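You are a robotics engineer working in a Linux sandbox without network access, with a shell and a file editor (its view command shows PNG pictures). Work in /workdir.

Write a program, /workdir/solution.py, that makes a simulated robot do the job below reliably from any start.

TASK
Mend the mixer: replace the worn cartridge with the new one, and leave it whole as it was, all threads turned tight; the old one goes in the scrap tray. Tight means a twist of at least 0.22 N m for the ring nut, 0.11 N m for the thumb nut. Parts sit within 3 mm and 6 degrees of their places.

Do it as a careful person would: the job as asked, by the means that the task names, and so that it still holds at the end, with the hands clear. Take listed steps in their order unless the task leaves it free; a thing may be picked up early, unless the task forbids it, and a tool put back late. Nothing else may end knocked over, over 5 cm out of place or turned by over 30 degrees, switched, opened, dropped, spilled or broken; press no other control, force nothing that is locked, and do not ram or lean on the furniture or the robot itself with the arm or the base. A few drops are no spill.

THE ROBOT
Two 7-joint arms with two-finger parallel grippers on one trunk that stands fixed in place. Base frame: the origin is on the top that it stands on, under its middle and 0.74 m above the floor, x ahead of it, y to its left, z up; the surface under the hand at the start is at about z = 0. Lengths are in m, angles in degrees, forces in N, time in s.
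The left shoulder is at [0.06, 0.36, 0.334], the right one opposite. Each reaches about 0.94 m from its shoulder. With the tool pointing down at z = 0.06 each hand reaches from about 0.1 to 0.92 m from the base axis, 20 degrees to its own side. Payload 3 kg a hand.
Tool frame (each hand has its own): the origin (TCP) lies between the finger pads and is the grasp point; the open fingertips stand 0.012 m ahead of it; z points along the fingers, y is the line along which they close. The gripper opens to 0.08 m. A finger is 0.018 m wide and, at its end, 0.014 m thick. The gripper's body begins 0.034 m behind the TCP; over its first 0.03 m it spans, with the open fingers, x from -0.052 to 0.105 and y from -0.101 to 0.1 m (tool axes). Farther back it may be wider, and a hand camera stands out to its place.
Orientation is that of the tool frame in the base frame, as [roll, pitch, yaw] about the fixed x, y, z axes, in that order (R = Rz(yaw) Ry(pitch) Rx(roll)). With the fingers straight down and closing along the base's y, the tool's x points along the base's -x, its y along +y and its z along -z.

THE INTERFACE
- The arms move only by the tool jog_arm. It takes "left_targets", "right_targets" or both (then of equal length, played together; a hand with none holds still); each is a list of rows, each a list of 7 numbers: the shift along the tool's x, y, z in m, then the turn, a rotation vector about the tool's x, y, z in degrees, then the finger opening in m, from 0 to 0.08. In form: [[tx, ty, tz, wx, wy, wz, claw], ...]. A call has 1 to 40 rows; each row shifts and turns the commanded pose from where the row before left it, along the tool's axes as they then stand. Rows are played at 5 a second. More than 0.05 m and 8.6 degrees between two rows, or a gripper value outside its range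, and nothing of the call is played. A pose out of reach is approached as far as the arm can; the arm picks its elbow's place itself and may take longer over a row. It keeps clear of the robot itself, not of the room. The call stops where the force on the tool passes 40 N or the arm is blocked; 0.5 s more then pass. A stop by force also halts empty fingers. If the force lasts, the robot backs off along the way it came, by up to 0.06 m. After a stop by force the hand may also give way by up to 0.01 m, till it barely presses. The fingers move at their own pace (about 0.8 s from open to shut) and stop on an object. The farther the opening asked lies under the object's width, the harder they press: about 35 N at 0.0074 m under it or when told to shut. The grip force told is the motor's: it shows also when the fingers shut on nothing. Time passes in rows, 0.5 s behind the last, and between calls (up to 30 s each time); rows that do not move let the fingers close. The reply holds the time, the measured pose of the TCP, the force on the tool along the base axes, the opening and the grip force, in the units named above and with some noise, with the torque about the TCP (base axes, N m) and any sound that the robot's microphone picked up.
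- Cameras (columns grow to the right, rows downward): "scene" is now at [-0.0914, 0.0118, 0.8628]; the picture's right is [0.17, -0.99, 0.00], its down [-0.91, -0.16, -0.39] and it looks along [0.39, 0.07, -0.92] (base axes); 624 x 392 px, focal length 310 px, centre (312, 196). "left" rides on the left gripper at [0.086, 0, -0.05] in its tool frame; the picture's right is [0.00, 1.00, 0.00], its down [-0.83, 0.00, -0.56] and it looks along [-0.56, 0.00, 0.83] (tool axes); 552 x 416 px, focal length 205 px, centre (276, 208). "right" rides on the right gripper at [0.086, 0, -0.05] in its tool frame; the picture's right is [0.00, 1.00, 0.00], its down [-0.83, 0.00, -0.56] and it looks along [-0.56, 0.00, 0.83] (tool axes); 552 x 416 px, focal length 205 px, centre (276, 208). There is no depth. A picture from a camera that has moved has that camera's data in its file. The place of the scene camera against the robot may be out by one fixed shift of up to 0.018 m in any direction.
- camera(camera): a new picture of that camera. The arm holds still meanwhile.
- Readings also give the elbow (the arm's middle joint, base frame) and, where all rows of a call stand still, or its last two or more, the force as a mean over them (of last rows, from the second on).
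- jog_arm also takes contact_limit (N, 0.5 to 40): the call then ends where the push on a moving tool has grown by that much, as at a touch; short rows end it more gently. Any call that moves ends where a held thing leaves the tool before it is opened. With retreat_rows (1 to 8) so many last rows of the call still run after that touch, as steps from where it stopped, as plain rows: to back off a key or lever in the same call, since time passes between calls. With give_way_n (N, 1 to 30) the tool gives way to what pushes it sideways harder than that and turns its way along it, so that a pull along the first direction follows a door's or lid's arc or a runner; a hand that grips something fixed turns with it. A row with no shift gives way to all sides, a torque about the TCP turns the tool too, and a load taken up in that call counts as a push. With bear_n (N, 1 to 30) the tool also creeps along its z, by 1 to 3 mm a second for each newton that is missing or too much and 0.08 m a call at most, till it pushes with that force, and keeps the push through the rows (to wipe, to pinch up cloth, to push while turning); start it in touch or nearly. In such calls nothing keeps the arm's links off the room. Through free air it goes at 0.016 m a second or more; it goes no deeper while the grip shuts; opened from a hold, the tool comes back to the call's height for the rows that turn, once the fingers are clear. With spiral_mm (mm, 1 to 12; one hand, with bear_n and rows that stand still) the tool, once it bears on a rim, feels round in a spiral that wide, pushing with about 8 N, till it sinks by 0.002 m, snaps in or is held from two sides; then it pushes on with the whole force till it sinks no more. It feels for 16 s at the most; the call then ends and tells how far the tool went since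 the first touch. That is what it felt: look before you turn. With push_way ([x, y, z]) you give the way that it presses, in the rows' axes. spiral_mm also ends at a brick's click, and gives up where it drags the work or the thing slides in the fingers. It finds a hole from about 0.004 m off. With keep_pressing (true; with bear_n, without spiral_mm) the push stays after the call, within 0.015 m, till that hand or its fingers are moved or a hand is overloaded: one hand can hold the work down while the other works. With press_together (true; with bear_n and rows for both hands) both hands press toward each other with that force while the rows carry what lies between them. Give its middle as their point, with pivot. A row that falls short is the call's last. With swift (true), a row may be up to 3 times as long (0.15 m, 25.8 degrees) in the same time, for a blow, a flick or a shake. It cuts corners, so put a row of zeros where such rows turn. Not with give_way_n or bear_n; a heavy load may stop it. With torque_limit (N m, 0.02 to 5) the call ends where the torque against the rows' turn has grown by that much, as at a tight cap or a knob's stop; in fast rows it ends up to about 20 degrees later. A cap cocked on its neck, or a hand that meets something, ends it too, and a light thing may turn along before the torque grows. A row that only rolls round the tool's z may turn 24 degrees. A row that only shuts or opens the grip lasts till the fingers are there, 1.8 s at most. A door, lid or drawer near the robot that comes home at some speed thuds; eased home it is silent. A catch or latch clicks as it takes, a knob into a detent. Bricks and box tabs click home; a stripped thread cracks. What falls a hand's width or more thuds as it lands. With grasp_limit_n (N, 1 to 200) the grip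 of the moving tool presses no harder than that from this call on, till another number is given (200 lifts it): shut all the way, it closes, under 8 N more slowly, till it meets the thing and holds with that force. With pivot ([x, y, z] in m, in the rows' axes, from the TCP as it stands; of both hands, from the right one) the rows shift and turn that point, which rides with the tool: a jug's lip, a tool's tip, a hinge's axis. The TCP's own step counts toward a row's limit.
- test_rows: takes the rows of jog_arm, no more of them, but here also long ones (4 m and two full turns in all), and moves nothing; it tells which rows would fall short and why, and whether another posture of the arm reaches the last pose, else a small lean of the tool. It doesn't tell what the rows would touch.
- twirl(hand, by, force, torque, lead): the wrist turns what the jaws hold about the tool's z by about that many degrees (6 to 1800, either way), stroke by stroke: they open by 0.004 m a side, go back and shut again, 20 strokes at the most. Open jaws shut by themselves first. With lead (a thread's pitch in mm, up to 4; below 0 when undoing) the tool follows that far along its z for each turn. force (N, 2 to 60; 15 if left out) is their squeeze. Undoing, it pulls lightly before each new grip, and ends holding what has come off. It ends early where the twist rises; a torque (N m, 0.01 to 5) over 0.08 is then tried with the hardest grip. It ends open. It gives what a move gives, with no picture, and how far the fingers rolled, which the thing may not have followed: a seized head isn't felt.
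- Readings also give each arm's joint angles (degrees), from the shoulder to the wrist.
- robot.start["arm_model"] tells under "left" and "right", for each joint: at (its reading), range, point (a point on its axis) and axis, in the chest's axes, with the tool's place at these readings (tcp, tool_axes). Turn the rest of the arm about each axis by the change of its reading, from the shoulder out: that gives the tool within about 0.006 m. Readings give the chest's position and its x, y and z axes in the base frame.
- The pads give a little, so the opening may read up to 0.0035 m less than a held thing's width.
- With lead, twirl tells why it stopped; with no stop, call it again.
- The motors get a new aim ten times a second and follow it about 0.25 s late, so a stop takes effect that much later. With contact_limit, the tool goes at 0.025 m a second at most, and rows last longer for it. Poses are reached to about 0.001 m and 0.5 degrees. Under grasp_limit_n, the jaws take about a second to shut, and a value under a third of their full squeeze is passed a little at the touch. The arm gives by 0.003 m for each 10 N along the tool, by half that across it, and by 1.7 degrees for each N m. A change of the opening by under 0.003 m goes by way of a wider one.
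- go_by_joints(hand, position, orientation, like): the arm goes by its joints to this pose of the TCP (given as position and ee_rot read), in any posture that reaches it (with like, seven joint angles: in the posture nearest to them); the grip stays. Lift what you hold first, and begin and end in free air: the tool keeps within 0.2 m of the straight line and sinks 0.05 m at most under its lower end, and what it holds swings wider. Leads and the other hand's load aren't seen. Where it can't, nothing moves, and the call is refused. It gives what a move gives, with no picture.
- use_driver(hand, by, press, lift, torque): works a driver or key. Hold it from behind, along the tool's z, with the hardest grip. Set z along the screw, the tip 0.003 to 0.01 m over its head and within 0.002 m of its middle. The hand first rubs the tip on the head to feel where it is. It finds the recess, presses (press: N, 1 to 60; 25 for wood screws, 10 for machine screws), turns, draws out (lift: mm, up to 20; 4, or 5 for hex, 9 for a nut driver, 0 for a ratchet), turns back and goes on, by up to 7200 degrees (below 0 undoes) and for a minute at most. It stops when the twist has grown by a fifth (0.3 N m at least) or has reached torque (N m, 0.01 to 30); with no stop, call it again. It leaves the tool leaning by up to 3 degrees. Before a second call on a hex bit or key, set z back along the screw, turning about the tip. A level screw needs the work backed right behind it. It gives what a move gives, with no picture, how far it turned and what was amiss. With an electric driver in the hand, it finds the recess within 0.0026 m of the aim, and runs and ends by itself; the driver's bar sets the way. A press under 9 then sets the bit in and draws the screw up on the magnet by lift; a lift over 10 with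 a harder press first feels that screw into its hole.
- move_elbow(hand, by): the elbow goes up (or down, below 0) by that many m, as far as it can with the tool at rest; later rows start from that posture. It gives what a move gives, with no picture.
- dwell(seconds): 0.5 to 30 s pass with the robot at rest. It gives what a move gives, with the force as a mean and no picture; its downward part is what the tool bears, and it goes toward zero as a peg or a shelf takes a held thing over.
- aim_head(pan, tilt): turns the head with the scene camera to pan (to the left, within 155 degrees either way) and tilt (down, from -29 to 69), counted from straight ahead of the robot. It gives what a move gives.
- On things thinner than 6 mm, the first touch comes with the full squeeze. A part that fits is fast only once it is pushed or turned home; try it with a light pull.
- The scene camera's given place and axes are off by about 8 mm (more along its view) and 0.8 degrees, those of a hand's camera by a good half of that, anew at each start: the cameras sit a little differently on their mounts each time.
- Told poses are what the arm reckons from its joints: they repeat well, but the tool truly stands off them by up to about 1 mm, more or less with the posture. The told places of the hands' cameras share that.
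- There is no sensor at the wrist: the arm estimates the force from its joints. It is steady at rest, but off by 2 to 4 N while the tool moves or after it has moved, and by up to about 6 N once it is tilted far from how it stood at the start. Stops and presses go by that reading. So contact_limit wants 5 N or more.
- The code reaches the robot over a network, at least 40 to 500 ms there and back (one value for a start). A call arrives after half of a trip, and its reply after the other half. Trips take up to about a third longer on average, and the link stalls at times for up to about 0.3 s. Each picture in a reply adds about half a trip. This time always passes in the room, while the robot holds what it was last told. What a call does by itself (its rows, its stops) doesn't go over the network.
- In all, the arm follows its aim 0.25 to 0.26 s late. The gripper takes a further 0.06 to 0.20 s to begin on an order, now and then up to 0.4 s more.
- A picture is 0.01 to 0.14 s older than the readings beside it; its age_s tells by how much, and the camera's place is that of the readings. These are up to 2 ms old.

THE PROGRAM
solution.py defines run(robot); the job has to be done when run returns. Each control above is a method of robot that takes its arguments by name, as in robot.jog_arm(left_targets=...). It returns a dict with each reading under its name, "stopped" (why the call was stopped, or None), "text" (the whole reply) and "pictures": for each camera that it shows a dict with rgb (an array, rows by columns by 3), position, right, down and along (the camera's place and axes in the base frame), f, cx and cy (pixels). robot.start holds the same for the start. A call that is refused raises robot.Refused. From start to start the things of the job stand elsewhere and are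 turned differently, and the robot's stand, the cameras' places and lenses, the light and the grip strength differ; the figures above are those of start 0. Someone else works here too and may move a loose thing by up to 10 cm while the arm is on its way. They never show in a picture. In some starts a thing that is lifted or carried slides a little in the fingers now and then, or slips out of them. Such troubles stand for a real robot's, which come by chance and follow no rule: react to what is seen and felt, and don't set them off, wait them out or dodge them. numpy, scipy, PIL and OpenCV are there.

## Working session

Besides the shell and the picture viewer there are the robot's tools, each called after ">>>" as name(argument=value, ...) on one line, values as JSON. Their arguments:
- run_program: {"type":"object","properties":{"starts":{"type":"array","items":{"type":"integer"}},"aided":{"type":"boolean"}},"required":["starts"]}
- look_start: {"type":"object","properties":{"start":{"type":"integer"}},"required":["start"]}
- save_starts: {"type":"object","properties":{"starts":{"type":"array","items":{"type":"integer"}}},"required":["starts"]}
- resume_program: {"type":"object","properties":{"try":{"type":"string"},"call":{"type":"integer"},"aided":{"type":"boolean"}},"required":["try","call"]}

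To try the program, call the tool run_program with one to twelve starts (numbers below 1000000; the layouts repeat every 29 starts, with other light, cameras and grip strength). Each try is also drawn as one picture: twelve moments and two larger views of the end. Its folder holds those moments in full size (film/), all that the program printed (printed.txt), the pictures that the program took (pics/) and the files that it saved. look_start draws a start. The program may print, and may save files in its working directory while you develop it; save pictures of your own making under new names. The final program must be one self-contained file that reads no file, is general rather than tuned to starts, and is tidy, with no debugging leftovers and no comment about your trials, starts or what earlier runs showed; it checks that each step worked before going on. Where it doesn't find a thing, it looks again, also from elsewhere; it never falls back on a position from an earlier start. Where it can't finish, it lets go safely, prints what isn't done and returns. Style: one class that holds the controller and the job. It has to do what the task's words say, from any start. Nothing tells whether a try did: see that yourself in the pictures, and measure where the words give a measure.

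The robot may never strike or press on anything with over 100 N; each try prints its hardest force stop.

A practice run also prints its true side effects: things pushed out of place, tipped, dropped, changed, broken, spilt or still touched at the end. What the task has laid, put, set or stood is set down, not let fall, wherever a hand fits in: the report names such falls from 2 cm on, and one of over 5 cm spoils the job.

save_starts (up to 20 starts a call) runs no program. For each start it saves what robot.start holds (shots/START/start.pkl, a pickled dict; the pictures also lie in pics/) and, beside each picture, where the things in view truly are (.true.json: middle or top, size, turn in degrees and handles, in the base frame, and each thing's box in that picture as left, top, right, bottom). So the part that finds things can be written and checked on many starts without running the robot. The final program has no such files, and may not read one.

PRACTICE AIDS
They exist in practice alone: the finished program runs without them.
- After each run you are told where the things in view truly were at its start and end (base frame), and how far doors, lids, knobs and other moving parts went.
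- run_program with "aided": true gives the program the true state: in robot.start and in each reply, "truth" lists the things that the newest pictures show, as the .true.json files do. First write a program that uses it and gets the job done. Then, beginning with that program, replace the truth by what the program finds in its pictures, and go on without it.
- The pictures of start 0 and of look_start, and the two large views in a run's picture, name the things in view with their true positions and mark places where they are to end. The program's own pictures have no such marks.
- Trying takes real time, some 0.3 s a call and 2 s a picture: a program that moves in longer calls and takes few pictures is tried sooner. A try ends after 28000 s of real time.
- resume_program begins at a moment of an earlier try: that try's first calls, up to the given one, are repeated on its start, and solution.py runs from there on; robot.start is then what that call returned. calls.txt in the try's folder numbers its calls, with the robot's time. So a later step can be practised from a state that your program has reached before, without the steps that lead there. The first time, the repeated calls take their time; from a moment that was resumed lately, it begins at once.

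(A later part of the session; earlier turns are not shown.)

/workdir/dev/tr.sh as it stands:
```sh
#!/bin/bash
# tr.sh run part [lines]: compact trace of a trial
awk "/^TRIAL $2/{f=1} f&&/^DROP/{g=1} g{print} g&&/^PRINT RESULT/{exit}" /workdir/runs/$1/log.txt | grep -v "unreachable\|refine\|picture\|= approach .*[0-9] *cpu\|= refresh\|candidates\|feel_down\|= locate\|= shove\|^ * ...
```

>>> run_program(starts=[1,2,4,6,7,9], aided=true)

```text
start 1: the program ran to its end; ended at 1474 s after 734 calls; force stops 0; side effects: none; picture: runs/041_start1/film.png
truly, at the start (base frame, m): new cartridge middle [0.315, 0.185, 0.04], turned 5.0 degrees; dome cover middle [0.372, 0.08, 0.123], turned -90.0 degrees; mixer handle middle [0.339, 0.08, 0.156], turned -90.0 degrees; thumb nut middle [0.372, 0.08, 0.174], turned -90.0 degrees; scrap top [0.407, -0.203, 0.004], turned 179.0 degrees; leaflet middle [0.538, 0.189, 0.133], turned -83.0 degrees; scrap tray middle [0.407, -0.203, 0.014], turned 179.0 degrees
truly, at the end (base frame, m): new cartridge middle [0.6, -0.149, 0.04], turned 148.0 degrees; ring nut middle [0.54, -0.27, 0.012], turned -90.0 degrees; dome cover middle [0.365, -0.204, 0.03], turned -109.0 degrees; mixer handle middle [0.465, -0.04, 0.011], turned 66.0 degrees; thumb nut middle [0.541, -0.362, 0.009], turned 93.0 degrees; worn cartridge middle [0.448, -0.21, 0.017], turned -21.0 degrees; scrap top [0.407, -0.203, 0.004], turned 179.0 degrees; leaflet middle [0.539, 0.191, 0.133], turned -82.0 degrees; scrap tray middle [0.407, -0.203, 0.014], turned 179.0 degrees
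RESULT worn cartridge landed [0.405, -0.057, 0.013] tilt 90 OK in 70 s cpu 8 ERR [ 0.1  1.  -0.8] tilt 90/90
RESULT handle landed [0.461, -0.047, 0.011] tilt 178 FAILED in 279 s cpu 102 ERR [-1.6  1.9  2. ] tilt 178/180
RESULT new cartridge landed [0.106, -0.037, 0.013] tilt 90 OK in 182 s cpu 14 ERR [-0.3  0.9 -1.1] tilt 90/93
RESULT dome cover landed [0.365, -0.204, 0.03] tilt 116 FAILED in 355 s cpu 85 ERR [-0.7  1.4  0.1] tilt 116/113
t 1473.5 pictures 127 lowest elbow (0.454, 0.2082, -0.095) cpu 245

start 2: the program ran to its end; ended at 987 s after 501 calls; force stops 1, the hardest at 40 N; side effects: none; picture: runs/041_start2/film.png
truly, at the start (base frame, m): new cartridge middle [0.283, 0.123, 0.04], turned 86.0 degrees; dome cover middle [0.322, 0.23, 0.123], turned -90.0 degrees; mixer handle middle [0.289, 0.23, 0.156], turned -90.0 degrees; thumb nut middle [0.322, 0.23, 0.174], turned -90.0 degrees; scrap top [0.182, -0.03, 0.004], turned -47.0 degrees; leaflet middle [0.541, 0.289, 0.133], turned -84.0 degrees
truly, at the end (base frame, m): new cartridge middle [0.422, -0.24, 0.04], turned 103.0 degrees; ring nut middle [0.331, -0.12, 0.012], turned 121.0 degrees; dome cover middle [0.541, -0.329, 0.018], turned -121.0 degrees; mixer handle middle [0.508, -0.09, 0.013], turned -90.0 degrees; thumb nut middle [0.421, -0.059, 0.009], turned -60.0 degrees; worn cartridge middle [0.166, -0.031, 0.016], turned 90.0 degrees; scrap top [0.182, -0.03, 0.004], turned -47.0 degrees; leaflet middle [0.541, 0.289, 0.133], turned -84.0 degrees; scrap tray middle [0.182, -0.03, 0.014], turned -47.0 degrees
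RESULT worn cartridge landed [0.301, 0.047, 0.013] tilt 90 OK in 69 s cpu 8 ERR [-1.  -0.  -0.8] tilt 90/90
RESULT new cartridge landed [0.322, 0.23, 0.134] tilt 0 OK in 50 s cpu 4 ERR [-0.7 -0.2 -1.4] tilt 0/1
RESULT dome cover landed [0.415, -0.003, 0.018] tilt 0 OK in 53 s cpu 6 ERR [-1.4 -0.3 -0.4] tilt 0/0
RESULT new cartridge landed [0.298, 0.175, 0.025] tilt 90 OK in 149 s cpu 15 ERR [-0.7  0.3 -1.5] tilt 90/91
RESULT handle landed [0.378, 0.096, 0.013] tilt 0 OK in 67 s cpu 15 ERR [-1.9 -0.7 -0. ] tilt 0/0
t 986.4 pictures 70 lowest elbow (0.4769, 0.055, -0.067) cpu 80

start 4: the program ran to its end; ended at 1040 s after 527 calls; force stops 0; side effects: none; picture: runs/041_start4/film.png
truly, at the start (base frame, m): new cartridge middle [0.219, 0.066, 0.04], turned 121.0 degrees; dome cover middle [0.322, 0.18, 0.123], turned -90.0 degrees; mixer handle middle [0.289, 0.18, 0.156], turned -90.0 degrees; thumb nut middle [0.322, 0.18, 0.174], turned -90.0 degrees; scrap top [0.334, -0.072, 0.004], turned -86.0 degrees; leaflet middle [0.569, 0.089, 0.133], turned -80.0 degrees
truly, at the end (base frame, m): new cartridge middle [0.599, -0.209, 0.04], turned -93.0 degrees; ring nut middle [0.598, -0.392, 0.012], turned -91.0 degrees; dome cover middle [0.449, -0.389, 0.018], turned -91.0 degrees; mixer handle middle [0.391, -0.258, 0.013], turned -60.0 degrees; thumb nut middle [0.539, -0.298, 0.009], turned -105.0 degrees; worn cartridge middle [0.342, -0.09, 0.017], turned 60.0 degrees; scrap top [0.334, -0.073, 0.004], turned -86.0 degrees; leaflet middle [0.569, 0.089, 0.133], turned -80.0 degrees; scrap tray middle [0.334, -0.073, 0.014], turned -86.0 degrees
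RESULT worn cartridge landed [0.343, -0.091, 0.017] tilt 90 OK in 81 s cpu 9 ERR [ 0.9  0.7 -1.6] tilt 90/91
RESULT dome cover landed [0.381, -0.075, 0.022] tilt 0 OK in 58 s cpu 6 ERR [ 0.8  1.3 -0.4] tilt 0/0
RESULT new cartridge landed [0.491, -0.11, 0.04] tilt 0 OK in 101 s cpu 17 ERR [ 0.6  0.9 -0.7] tilt 0/0
RESULT handle landed [0.327, 0.04, 0.013] tilt 0 OK in 97 s cpu 17 ERR [ 0.7  1.5 -0. ] tilt 0/0
RESULT handle landed [0.272, 0.053, 0.013] tilt 0 OK in 94 s cpu 16 ERR [ 0.   0.2 -0. ] tilt 0/0
t 1040.3 pictures 74 lowest elbow (0.525, 0.3059, -0.2611) cpu 98

start 6: the program ran to its end; ended at 1012 s after 508 calls; force stops 3, the hardest at 43 N; side effects: none; picture: runs/041_start6/film.png
truly, at the start (base frame, m): new cartridge middle [0.285, 0.158, 0.04], turned -177.0 degrees; dome cover middle [0.372, 0.08, 0.123], turned -90.0 degrees; mixer handle middle [0.339, 0.08, 0.156], turned -90.0 degrees; thumb nut middle [0.372, 0.08, 0.174], turned -90.0 degrees; scrap top [0.251, -0.168, 0.004], turned -99.0 degrees; leaflet middle [0.645, 0.169, 0.133], turned -93.0 degrees
truly, at the end (base frame, m): new cartridge middle [0.57, -0.36, 0.04], turned 92.0 degrees; ring nut middle [0.6, -0.209, 0.012], turned -91.0 degrees; dome cover middle [0.42, -0.419, 0.018], turned -90.0 degrees; mixer handle middle [0.467, -0.21, 0.013], turned 30.0 degrees; thumb nut middle [0.372, 0.08, 0.177], turned -59.0 degrees; worn cartridge middle [0.275, -0.169, 0.016], turned -180.0 degrees; scrap top [0.251, -0.168, 0.004], turned -99.0 degrees; leaflet middle [0.645, 0.169, 0.133], turned -93.0 degrees; scrap tray middle [0.251, -0.168, 0.014], turned -99.0 degrees
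RESULT worn cartridge landed [0.274, 0.004, 0.013] tilt 90 OK in 113 s cpu 13 ERR [-1.1  0.1 -1. ] tilt 90/91
RESULT thumb nut LOST the hand did not arrive: stopped in row 3 (right hand): the force on the tool passed its limit at 43 N (the readings are from after the stop); the commanded pose is now the measured one
RESULT handle landed [0.374, -0.047, 0.013] tilt 0 OK in 96 s cpu 19 ERR [-1.8 -0.2 -0. ] tilt 0/0
RESULT handle landed [0.402, -0.149, 0.011] tilt 178 OK in 195 s cpu 44 ERR [ 0.3 -3.4  3.6] tilt 178/169
RESULT new cartridge not dropped
t 1011.6 pictures 70 lowest elbow (0.3529, 0.144, -0.0449) cpu 109

start 7: the program ran to its end; ended at 1212 s after 643 calls; force stops 0; side effects: none; picture: runs/041_start7/film.png
truly, at the start (base frame, m): new cartridge middle [0.439, -0.051, 0.04], turned 99.0 degrees; dome cover middle [0.372, 0.08, 0.123], turned -90.0 degrees; mixer handle middle [0.339, 0.08, 0.156], turned -90.0 degrees; thumb nut middle [0.372, 0.08, 0.174], turned -90.0 degrees; scrap top [0.267, -0.088, 0.004], turned -123.0 degrees; leaflet middle [0.634, -0.009, 0.133], turned -82.0 degrees
truly, at the end (base frame, m): new cartridge middle [0.48, -0.15, 0.04], turned 140.0 degrees; ring nut middle [0.6, -0.33, 0.012], turned 180.0 degrees; dome cover middle [0.42, -0.3, 0.018], turned -90.0 degrees; mixer handle middle [0.494, -0.448, 0.013], turned -29.0 degrees; thumb nut middle [0.39, -0.179, 0.009], turned -92.0 degrees; worn cartridge middle [0.285, -0.077, 0.017], turned -90.0 degrees; scrap top [0.266, -0.089, 0.004], turned -123.0 degrees; leaflet middle [0.634, -0.009, 0.133], turned -82.0 degrees; scrap tray middle [0.266, -0.089, 0.014], turned -123.0 degrees
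RESULT worn cartridge landed [0.392, -0.01, 0.016] tilt 85 OK in 69 s cpu 8 ERR [-0.4  0.7  0.8] tilt 85/85
RESULT new cartridge landed [0.481, 0.002, 0.013] tilt 90 OK in 153 s cpu 13 ERR [ 0.  -0.7 -0.6] tilt 90/92
RESULT thumb nut landed [0.403, -0.11, 0.009] tilt 0 OK in 51 s cpu 4 ERR [-0.7 -0.3 -0.9] tilt 0/0
RESULT new cartridge landed [0.404, -0.017, 0.015] tilt 87 OK in 146 s cpu 12 ERR [-0.   0.1 -0.6] tilt 87/88
RESULT handle landed [0.419, -0.19, 0.013] tilt 0 OK in 210 s cpu 59 ERR [-0.7 -1.  -0. ] tilt 0/0
t 1211.8 pictures 91 lowest elbow (0.403, 0.247, -0.619) cpu 130

start 9: the program ran to its end; ended at 1166 s after 502 calls; force stops 0; side effects: none; picture: runs/041_start9/film.png
truly, at the start (base frame, m): new cartridge middle [0.181, 0.039, 0.04], turned 35.0 degrees; dome cover middle [0.322, 0.13, 0.123], turned -90.0 degrees; mixer handle middle [0.289, 0.13, 0.156], turned -90.0 degrees; thumb nut middle [0.322, 0.13, 0.174], turned -90.0 degrees; scrap top [0.425, -0.103, 0.004], turned -100.0 degrees; leaflet middle [0.571, 0.266, 0.133], turned -84.0 degrees; scrap tray middle [0.425, -0.103, 0.014], turned -100.0 degrees
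truly, at the end (base frame, m): new cartridge middle [0.602, -0.18, 0.04], turned -112.0 degrees; ring nut middle [0.601, -0.059, 0.012], turned 110.0 degrees; dome cover middle [0.48, -0.419, 0.018], turned -90.0 degrees; mixer handle middle [0.2, 0.103, 0.013], turned -133.0 degrees; thumb nut middle [0.54, -0.3, 0.009], turned -90.0 degrees; worn cartridge middle [0.43, -0.11, 0.017], turned 61.0 degrees; scrap top [0.425, -0.103, 0.004], turned -100.0 degrees; leaflet middle [0.571, 0.266, 0.133], turned -84.0 degrees; scrap tray middle [0.425, -0.103, 0.014], turned -100.0 degrees
RESULT worn cartridge landed [0.299, 0.012, 0.013] tilt 90 OK in 87 s cpu 10 ERR [-0.  -1.2 -0.4] tilt 90/92
RESULT ring nut landed [0.404, -0.221, 0.012] tilt 0 OK in 58 s cpu 5 ERR [-0.2 -1.3  0.1] tilt 0/0
RESULT handle landed [0.184, 0.109, 0.013] tilt 0 FAILED in 306 s cpu 128 ERR [-0.4 -0.4 -0. ] tilt 0/0
RESULT new cartridge landed [0.248, -0.018, 0.013] tilt 90 OK in 102 s cpu 8 ERR [ 0.1 -1.6 -0.7] tilt 90/91
t 1165.4 pictures 75 lowest elbow (0.445, 0.2019, -0.0881) cpu 184
```

```bash
cd /workdir/dev; ./tr.sh 041_start1 "handle" 34 170; echo ====;  ./tr.sh 041_start1 "dome" 34 170; echo ====;  ./tr.sh 041_start9 "handle" 34 170
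```

```text
DROP handle row 7 of 24
 > dwell {'seconds': 2} t=543.3 [ 0.5237 -0.0731 0.2756 -0.3 0. ] F=[-1.8, 0.8, -0.1] gap=0.0 
PRINT dropped: the handle slipped out of the fingers
 = examine -> True ERR [-1.6 1.9 2. ] tilt 178/180 
 = recheck handle view -> True ERR [0.5 1.7 2. ] tilt 178/180 
pick handle False t=571.3
 = grips handle False -> [2: [5: [ 0.4425 -0.0332 0.0234 -18.2582 -15. ] 0.0528] [5: [ 0.4425 -0.0332 0.02 -18.2582 -15. ] 0.0398]] 
 = recheck handle view 0.7000 -> True ERR [-6.9 5.4 2. ] tilt 178/180 
 > jog_arm {'contact_limit': 8} t=588.4 [ 0.4365 -0.029 0.0245 -20.2486 -14.9001] F=[1.0, 1.3, -1.2] gap=0.0527 
PRINT Trouble: the fingers did not meet the handle.
 = examine -> True ERR [-1.1 1.3 2. ] tilt 178/180 
pick handle False t=615.6
 = grips handle False -> [2: [5: [ 0.4402 -0.0348 0.0198 -15.1612 -15. ] 0.0528] [5: [ 0.4402 -0.0348 0.0198 -15.1612 -15. ] 0.0398]] 
 = recheck handle view 0.7000 -> True ERR [-8.7 4.6 2. ] tilt 178/180 
 > jog_arm {'contact_limit': 8} t=635.9 [ 0.4339 -0.0305 0.0196 -18.8 -14.9 ] F=[-0.2, -0.8, -0.7] gap=0.0532 
PRINT Trouble: the fingers did not meet the handle.
 = examine -> False ERR [-56.1 -66.9 5.2] tilt 178/90 
 = examine -> False ERR [63.6 -2. 1.7] tilt 178/180 
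 = examine -> False ERR [ 13.1 -167.9 5.2] tilt 178/90 
 = examine -> True ERR [326.5 -27. 10.5] tilt 178/61 
pick handle False t=817.3
 = grips handle False -> [0: ] 
 = approach [0: ] 0.0656 -> None 
 = pushes handle -> [0: ] 
 = approach [0: ] 0.0500 -> None 
PRINT Trouble: the handle lies out of reach.
PRINT RESULT handle landed [0.461, -0.047, 0.011] tilt 178 FAILED in 279 s 
====
DROP dome cover row 17 of 26
 > dwell {'seconds': 2} t=1107.0 [ 0.4112 -0.3366 0.0975 -0. 0. ] F=[-0.5, 0.9, -1.3] gap=0.0 
PRINT dropped: the dome cover slipped out of the fingers
 = examine -> True ERR [-0.7 1.4 0.1] tilt 116/113 
 = recheck dome cover view -> True ERR [-0.6 0.8 0.1] tilt 116/113 
pick dome cover False t=1126.3
 = grips dome cover False -> [24: [5: [ 0.362 -0.2035 0.037 4.4945 -30. ] 0.0767] [5: [ 0.362 -0.2027 0.037 -10.5055 -30. ] 0.0570]] 
 = recheck dome cover view 0.7000 -> False ERR [-0.6 0.8 0.1] tilt 116/113 
PRINT Trouble: the dome cover is no longer where it was.
 = examine -> False ERR [142.1 157.6 -6.1] tilt 116/90 
 = examine -> True ERR [0.1 0.8 0.6] tilt 116/115 
pick dome cover False t=1188.3
 = grips dome cover False -> [36: [5: [ 0.3626 -0.2028 0.037 -10.2194 -30. ] 0.0701] [5: [ 0.3626 -0.2036 0.037 4.7806 -30. ] 0.0766]] 
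 = recheck dome cover view 0.7000 -> False ERR [0.1 0.8 0.6] tilt 116/115 
PRINT Trouble: the dome cover is no longer where it was.
 = examine -> False ERR [141.8 156.9 -6.1] tilt 116/90 
 = examine -> False ERR [137.4 6.7 -6.1] tilt 116/90 
 = examine -> False ERR [120. 138.1 -6.1] tilt 116/90 
 = examine -> False ERR [ 68.4 184.6 -6.1] tilt 116/90 
 = examine -> False ERR [138.7 -26.7 -6.1] tilt 116/90 
 = examine -> False ERR [ 147. -430.8 -6.1] tilt 116/90 
 = examine -> False ERR [ 147. -430.8 -6.1] tilt 116/90 
 = examine -> False ERR [ -72.5 -413.1 -6.1] tilt 116/90 
 = examine -> False ERR [ 119.3 -424.3 -6.1] tilt 116/90 
PRINT Trouble: over budget.
PRINT RESULT dome cover landed [0.365, -0.204, 0.03] tilt 116 FAILED in 355 s 
====
DROP handle row 0 of 23
 > dwell {'seconds': 2} t=715.2 [ 0.3775 0.0672 0.169 5.9007 -0.2 ] F=[2.7, -0.5, -0.2] gap=0.0 
PRINT dropped: the handle slipped out of the fingers
 = examine -> False ERR [ 236.2 -131.9 3.2] tilt 0/90 
 = examine -> False ERR [ 260.8 -127.8 3.2] tilt 0/90 
 = examine -> True ERR [-0.4 -0.4 -0. ] tilt 0/0 
 = recheck handle view -> True ERR [-0.3 -0.2 -0. ] tilt 0/0 
pick handle False t=832.1
 = grips handle False -> [0: ] 
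 = approach [0: ] 0.0465 -> None 
 = pushes handle -> [2: [3: [0.1093 0.1514 0.016 0. 0. ] [ 0.0312 -0.018 0. 0. 0. ]] [3: [ 0.1145 0.1294 0.0306 150. 50. ] [ 0.0348 -0.0093 0. 0. 0. ]]] 
 > jog_arm {'contact_limit': 10} t=851.3 [0.1398 0.134 0.0158 0. 0.3 ] F=[2.2, -0.4, 0.2] gap=0.0 
 = examine -> True ERR [-0.8 -0.7 -0. ] tilt 0/0 
 = grips handle False -> [0: ] 
 = approach [0: ] 0.0465 -> None 
 = pushes handle -> [0: ] 
 = approach [0: ] 0.0500 -> None 
PRINT Trouble: the handle lies out of reach.
 = examine -> True ERR [-0.8 -0.9 -0. ] tilt 0/0 
pick handle False t=910.5
 = grips handle False -> [0: ] 
 = approach [0: ] 0.0465 -> None 
 = pushes handle -> [0: ] 
 = approach [0: ] 0.0500 -> None 
PRINT Trouble: the handle lies out of reach.
 = examine -> False ERR [ 238. -120. 3.2] tilt 0/90 
 = examine -> True ERR [-1. -0.3 -0. ] tilt 0/0 
pick handle False t=1014.0
 = grips handle False -> [0: ] 
 = approach [0: ] 0.0465 -> None 
 = pushes handle -> [0: ] 
 = approach [0: ] 0.0500 -> None 
PRINT Trouble: the handle lies out of reach.
PRINT RESULT handle landed [0.184, 0.109, 0.013] tilt 0 FAILED in 306 s 
```

```bash
cd /workdir/dev; ls; wc -l see.py job1.py job2.py job3.py; cat build.sh; cat see.py
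```

```text
b2.py
bak
base.py
build.sh
cal.pkl
cal0.py
cal_new.pkl
cal_old.pkl
cases.pkl
data.py
devtail.py
ed.py
exam.pkl
final.py
g1.py
geo.py
geo2.py
geo3.py
job1.py
job2.py
job3.py
ov.py
p1.py
p2.py
plan.pkl
ref.pkl
rep.sh
res.py
see.py
show.py
t_cal.py
t_cal2.py
t_cand.py
t_cases.py
t_drop.py
t_exam.py
t_exam2.py
t_hand.py
t_hand2.py
t_leaf.py
t_mix.py
t_mix2.py
t_one.py
t_park.py
t_part.py
t_plan.py
t_rest.py
t_seat.py
t_sheet.py
t_tmp.py
t_tmp2.py
tr.sh
v1.py
vis.py
x1.py
x2.py
  243 see.py
  316 job1.py
  213 job2.py
  456 job3.py
 1228 total
#!/bin/bash
cd /workdir/dev; cat see.py job1.py job2.py job3.py > final.py
if [ "$1" = final ]; then cp final.py ../solution.py; else cat final.py devtail.py $1 > ../solution.py; fi
python -c "import ast;ast.parse(open('/workdir/solution.py').read())"; wc -l final.py
import itertools

import cv2
import numpy as np
from scipy.optimize import least_squares
from scipy.spatial import cKDTree
from scipy.spatial.transform import Rotation

X, Y, Z = LEVEL = np.eye(3)

# A shape is an array of small pieces: point, tangent, the normals of the faces on both sides, kind.
# A piece is an edge (SMOOTH shows only against the background, SHARP always) or a patch of paint.
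HIDDEN, SMOOTH, SHARP, HOLE, PLAIN, DARK, RED, BLUE, BRASS, RUST, WHITE, DULL, CHROME = range(-1, 12)
PAINTS = {  # bounds on log brightness, log red/green and log blue/green, less the picture's median
    DARK: ([-9, -0.15, -0.15], [-0.3, 0.12, 0.15]),
    RED: ([-9, 0.4, -0.25], [9, 9, 9]),
    BLUE: ([-9, -9, 0.12], [9, -0.02, 9]),
    BRASS: ([-9, 0.05, -9], [9, 9, -0.38]),
    RUST: ([-9, 0.07, -0.45], [9, 0.6, -0.1]),
    WHITE: ([0.1, -0.15, -0.2], [9, 0.15, 0.15]),
    DULL: ([-9, -9, -9], [0.2, 9, 9]),
    CHROME: ([-0.9, -0.15, -0.25], [9, 0.45, 0.15]),
}


def unit(vectors):
    return vectors / (np.linalg.norm(vectors, axis=-1, keepdims=True) + 1e-12)


def spin(axis, degrees):
    return Rotation.from_rotvec(np.multiply(axis, degrees), degrees=True).as_matrix()


def solid(profile, aspect=1.0, power=2, n=32, pitch=4):
    """The shape that a profile sweeps; its rows are (radius, height, edge, paint above) in mm."""
    rows = [profile[0]]
    for a, b in zip(profile, profile[1:]):
        k = int(np.hypot(b[0] - a[0], b[1] - a[1]) / pitch) + 1
        rows += [(*q, HIDDEN, a[3]) for q in np.linspace(a[:2], b[:2], k + 1)[1:-1]] + [b]
    r, z, edge, paint = np.array(rows, float).T
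    t = np.arange(n) * 2 * np.pi / n
    outline = np.c_[np.cos(t), np.sin(t)]
    outline *= [1, aspect] / np.linalg.norm(outline, power, axis=1)[:, None]
    v = np.dstack([r[:, None, None] * outline, np.tile(z[:, None], n)]) / 1000
    w = np.roll(v, -1, 1)
    face = unit(np.cross(w[1:] - v[:-1], v[1:] - w[:-1]))
    groups = [((v + w)[1:-1] / 2, (w - v)[1:-1], face[:-1], face[1:], edge[1:-1]),
              ((v[1:] + v[:-1]) / 2, v[1:] - v[:-1], face, np.roll(face, 1, 1),
               np.where(np.diff(z) > 0, SMOOTH, HIDDEN)),
              (((v + w)[1:] + (v + w)[:-1]) / 4, 0 * face, face, face, paint[:-1])]
    return np.vstack([np.dstack([*g[:4], np.tile(g[4][:, None], n)])[g[4] != HIDDEN].reshape(-1, 13) for g in groups])


def moved(shape, R=LEVEL, p=(0, 0, 0)):
    out = np.c_[(shape[:, :12].reshape(-1, 3) @ R.T).reshape(-1, 12), shape[:, 12]]
    out[:, :3] += p
    return out


def cartridge(body, plastic):
    return solid([(0, 0, HIDDEN, plastic), (12.3, 0, SHARP, plastic), (12.3, 5.4, SHARP, body), (12.3, 32.1, SHARP, body),
                  (9.3, 32.1, HIDDEN, plastic), (9.3, 40.8, SHARP, PLAIN), (3.7, 40.8, HIDDEN, BRASS),
                  (3.7, 68.6, SMOOTH, BRASS), (2.8, 78.6, SMOOTH, PLAIN), (0, 78.6, HIDDEN, PLAIN)], n=24)


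def blade(width, thickness, length, height, slope):
    """The lever or the spout: a flat bar that rises along -x."""
    r = thickness / 2
    bar = solid([(r, 19, HIDDEN, CHROME), (0.93 * r, 0.88 * length, SMOOTH, CHROME), (0.55 * r, length, SMOOTH, PLAIN),
                 (0, length, HIDDEN, PLAIN)], width / thickness, 3, n=24)
    return moved(bar, spin(Y, slope - 90), height / 1000 * Z)


def dot(y, paint):
    return moved(solid([(4, 22.1, HIDDEN, PLAIN), (2.9, 22.1, HOLE, paint), (0, 22.1, HIDDEN, PLAIN)], n=12), p=y * Y)


NUT, HANDLE, DOME, RING = 'thumb nut', 'handle', 'dome cover', 'ring nut'
WORN, NEW, TRAY, LEAFLET = 'worn cartridge', 'new cartridge', 'scrap tray', 'leaflet'
PLATE, BODY, SPOUT = 'plate', 'body', 'spout'
SHAPES = {
    NUT: solid([(0, 0, HIDDEN, BRASS), (3.8, 0, HOLE, DARK), (12, 0, SMOOTH, DARK), (12.3, 12.1, SMOOTH, DARK),
                (10.3, 16.2, SMOOTH, DARK), (0, 16.2, HIDDEN, PLAIN)]),
    HANDLE: np.vstack([
        solid([(0, 0, HIDDEN, PLAIN), (4.2, 0, SHARP, CHROME), (20, 0, SHARP, CHROME), (20, 17.5, SMOOTH, CHROME),
               (19.5, 22.1, SMOOTH, CHROME), (4.2, 22.1, SHARP, PLAIN), (0, 22.1, HIDDEN, PLAIN)]),
        dot(0.0152, RED), dot(-0.0152, BLUE), blade(24.9, 12.2, 88, 13.6, 5)]),
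    DOME: solid([(0, 1.2, HIDDEN, PLAIN), (21.2, 1.2, HOLE, CHROME), (24.2, 0, SHARP, CHROME), (23.7, 27.3, SMOOTH, CHROME),
                 (22.1, 31, SMOOTH, CHROME), (14.8, 34.7, SMOOTH, CHROME), (10.6, 35.2, HOLE, PLAIN), (0, 35.2, HIDDEN, PLAIN)]),
    RING: solid([(0, 1.2, HIDDEN, PLAIN), (16.4, 1.2, HOLE, BRASS), (20.2, 0, SHARP, BRASS), (20.3, 23.7, SMOOTH, BRASS),
                 (19.9, 24.2, SHARP, BRASS), (9.5, 24.2, HOLE, PLAIN), (0, 24.2, HIDDEN, PLAIN)]),
    WORN: cartridge(RUST, RUST),
    NEW: cartridge(BLUE, PLAIN),
    PLATE: solid([(0, 0, HIDDEN, PLAIN), (54.6, 0, SMOOTH, PLAIN), (54.6, 12.3, SHARP, PLAIN), (0, 12.3, HIDDEN, PLAIN)],
                 1.28, 60, n=96),
    BODY: solid([(27, 12, HIDDEN, PLAIN), (23, 22, HIDDEN, PLAIN), (23, 105, HIDDEN, PLAIN), (16, 105, HIDDEN, PLAIN),
                 (16, 117, HIDDEN, PLAIN), (0, 117, HIDDEN, PLAIN)]),
    SPOUT: blade(32, 12, 123, 70.3, 8),
    TRAY: solid([(0, 0, HIDDEN, PLAIN), (61, 0, SMOOTH, RED), (64.3, 28.5, SMOOTH, RED), (60, 28.5, HIDDEN, RED),
                 (58, 4, HIDDEN, RED), (0, 4, HIDDEN, PLAIN)], 1.155, 16, n=64, pitch=12),
    LEAFLET: np.vstack([  # the sloping page, and a strip of bare table before it
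        moved(solid([(0, 0, HIDDEN, PLAIN), (151, 0, SMOOTH, PLAIN), (151, 1, SHARP, WHITE), (0, 1, HIDDEN, PLAIN)],
                    1.39, 60, n=128, pitch=20), spin(Y, -62.3), [-0.0225, 0, 0.136]),
        moved(solid([(12, 1, HIDDEN, DULL), (0, 1, HIDDEN, PLAIN)], 16, 60, n=128, pitch=1.6), p=-0.125 * X)]),
}


def analyse(picture):
    """The picture with its maps: direction and strength of edges (sharp and blurred), and each paint."""
    rgb = picture['rgb'].astype(np.float32)
    root = cv2.GaussianBlur(2 * np.sqrt(rgb / np.median(rgb) + 0.02), (0, 0), 0.8)
    gx, gy = (cv2.Sobel(root, -1, *d, scale=1 / 8) for d in ((1, 0), (0, 1)))
    xx, yy, xy = (gx * gx).mean(2), (gy * gy).mean(2), (gx * gy).mean(2)
    edges = np.dstack([xx - yy, 2 * xy]) / (cv2.dilate(xx + yy, np.ones((3, 3))) + 0.02 ** 2)[..., None]
    log = np.log(cv2.GaussianBlur(rgb, (0, 0), 0.7) + 10)
    colour = np.dstack([log.mean(2), log[..., 0] - log[..., 1], log[..., 2] - log[..., 1]])
    colour -= np.median(colour[::4, ::4], (0, 1))
    paints = {paint: np.clip(np.minimum(colour - low, high - colour).min(2) / 0.1 + 0.5, 0, 1).astype(np.float32)
              for paint, (low, high) in PAINTS.items()}
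    paints[CHROME] = np.maximum(paints[CHROME], paints[RED] / 2)  # it mirrors the tray
    return {'edges': edges, 'blurred': cv2.GaussianBlur(edges, (0, 0), 1.5), 'paints': paints,
            'eye': np.array(picture['position']), 'axes': np.array([picture[k] for k in ('right', 'down', 'along')]).T,
            'f': picture['f'], 'centre': np.array([picture['cx'], picture['cy']])}


def remounted(view, mount):
    """The view with its camera shifted, turned and zoomed by the seven numbers of mount."""
    return {**view, 'eye': view['eye'] + view['axes'] @ mount[:3], 'f': view['f'] * (1 + mount[6]),
            'axes': view['axes'] @ Rotation.from_rotvec(mount[3:6]).as_matrix()}


def project(view, points):
    q = (points - view['eye']) @ view['axes']
    return q[..., :2] / np.maximum(q[..., 2:], 0.005) * view['f'] + view['centre']


def shows(view, point, share=0.9):
    """Whether the point lies within that share of the picture."""
    return np.abs(project(view, point) / view['centre'] - 1).max() < share


def sample(image, pixels):
    return cv2.remap(image, pixels.astype(np.float32), None, cv2.INTER_LINEAR)


def facing(view, shape, R, p):
    """The edges and the patches of a shape that show from the camera, turned by R."""
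    ray = unit((view['eye'] - p) @ R - shape[:, :3])
    a, b = (np.einsum('ij,ij->i', shape[:, i:i + 3], ray) for i in (6, 9))
    kind = shape[:, 12]
    edges = np.where(kind == HOLE, a > 0.25, (a * b < 0) | (a > 0) & (kind == SHARP))
    return moved(shape[edges], R), moved(shape[(a > 0) & (kind > PLAIN)], R)


def edge_fit(view, edges, places, layer='edges', sectors=6):
    """How well the picture's edges run along the shape's on all its sides, for each place."""
    a, b = (project(view, places.mean(0) + edges[:, :3] + half * edges[:, 3:6]) for half in (-0.5, 0.5))
    tx, ty = unit(b - a).T
    m = sample(view[layer], project(view, places[:, None] + edges[:, :3]))
    along = np.maximum(m[..., 0] * (ty * ty - tx * tx) - m[..., 1] * 2 * tx * ty, -0.1)
    weight = np.linalg.norm(b - a, axis=1) * np.where(edges[:, 12] == HOLE, 2, 1) + 1e-9
    order = np.argsort(np.arctan2(*(a - a.mean(0)).T))
    share = weight[order] * sectors / weight.sum()
    members = (np.cumsum(share) - share / 2).astype(int)[:, None] == np.arange(sectors)
    sides = along[:, order] @ (members * share[:, None])
    return np.sqrt(np.maximum(sides, 0) + 0.02).mean(1) ** 2 - 0.02


def paint_fit(view, patches, places):
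    """The share of the shape's patches that show their paint, for each place."""
    patches = patches[::len(patches) // 40 + 1 | 1]
    pixels = project(view, places[:, None] + patches[:, :3])
    hits = [sample(view['paints'][paint], pixels[:, patches[:, 12] == paint]) for paint in np.unique(patches[:, 12])]
    return np.hstack(hits).mean(1) if hits else np.ones(len(places))


def refine(views, shape, R, p, span, shifts=(X, Y), turns=(), swing=5):
    """The best pose within span along the shifts and some swing degrees round the turns: (score, R, p)."""
    middle = shape[:, :3].mean(0)
    pixel = min(np.linalg.norm(p + R @ middle - view['eye']) / view['f'] for view in views)
    count = int(np.clip(span / pixel, 3, 30))
    for _ in range(7):
        steps = np.linspace(-span, span, 2 * count + 1)
        grid = np.array(list(itertools.product(steps, repeat=len(shifts)))) @ np.array(shifts)
        turned = [R] + [spin(axis, angle) @ R for axis in turns for angle in (-swing, swing)]
        poses = [(T, p + (R - T) @ middle) for T in turned]
        fits = [sum(edge_fit(view, facing(view, shape, T, q)[0], q + grid) for view in views) for T, q in poses]
        best = int(np.argmax([fit.max() for fit in fits]))
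        R, p = poses[best][0], poses[best][1] + grid[fits[best].argmax()]
        span, count, swing = 0.6 * min(span, 3.3 * pixel), 2, 0.6 * swing
    paint = np.mean([paint_fit(view, facing(view, shape, R, p)[1], p[None]) for view in views])
    return fits[best].max() / len(views) * paint, R, p


def masked(view, solids, outlines):
    """The view without the edges of known things: all within the hull of solids, the hull alone of outlines."""
    keep = np.ones(view['edges'].shape[:2], np.uint8)
    for number, points in enumerate(solids + outlines):
        points = points[(points - view['eye']) @ view['axes'][:, 2] > 0.02]
        if len(points):
            hull = cv2.convexHull(project(view, points).round().astype(np.int32))
            cv2.polylines(keep, [hull], True, 0, 5)
            if number < len(solids):
                cv2.fillConvexPoly(keep, hull, 0)
    edges = view['edges'] * keep[..., None]
    return {**view, 'edges': edges, 'blurred': cv2.GaussianBlur(edges, (0, 0), 1.5)}


def sweep(view, shape, R, places):
    """The best of the places for the shape turned by R: (rough score, R, p)."""
    edges, patches = facing(view, shape, R, places[len(places) // 2])
    paint = paint_fit(view, patches, places)
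    likely = paint > 0.3
    if not likely.any():
        return 0, R, places[0]
    fit = edge_fit(view, edges[::len(edges) // 100 + 1], places[likely], 'blurred') * paint[likely]
    return fit.max(), R, places[likely][fit.argmax()]


def ranked(hits):
    return sorted(hits, key=lambda hit: -hit[0])


def search(view, shape, rests, centre, reach, floor, keep=8, tile=0.08):
    """Poses of the shape within reach of centre, turned like one of rests and lying on floor(places): best first."""
    found = []
    count = int(np.ceil(2 * reach / tile))
    half = reach / count
    clouds = [shape[:, :3] @ R.T for R in rests]
    feet = [cloud[cloud[:, 2] < cloud[:, 2].min() + 0.0005].mean(0) for cloud in clouds]
    for shift in itertools.product(np.linspace(half - reach, reach - half, count), repeat=2):
        middle = np.r_[centre[:2] + shift, 0]
        middle[2] = np.nan_to_num(floor(middle[None])[0])
        step = 2.5 * np.linalg.norm(middle - view['eye']) / view['f']
        steps = np.linspace(-half, half, int(2 * half / step) + 2)
        grid = middle * [1, 1, 0] + np.array(list(itertools.product(steps, steps, [0])))
        grid = grid[np.isfinite(floor(grid))]
        for R, cloud, foot in zip(rests, clouds, feet) if len(grid) and shows(view, middle, 1.25) else ():
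            places = grid - cloud.mean(0)
            places[:, 2] = np.nan_to_num(floor(places + foot)) - foot[2]
            found.append((*sweep(view, shape, R, places), step))
    return ranked(refine([view], shape, R, p, step, turns=[Z] * (len(rests) > 2))
                  for score, R, p, step in ranked(found)[:keep] if score > 0)
```

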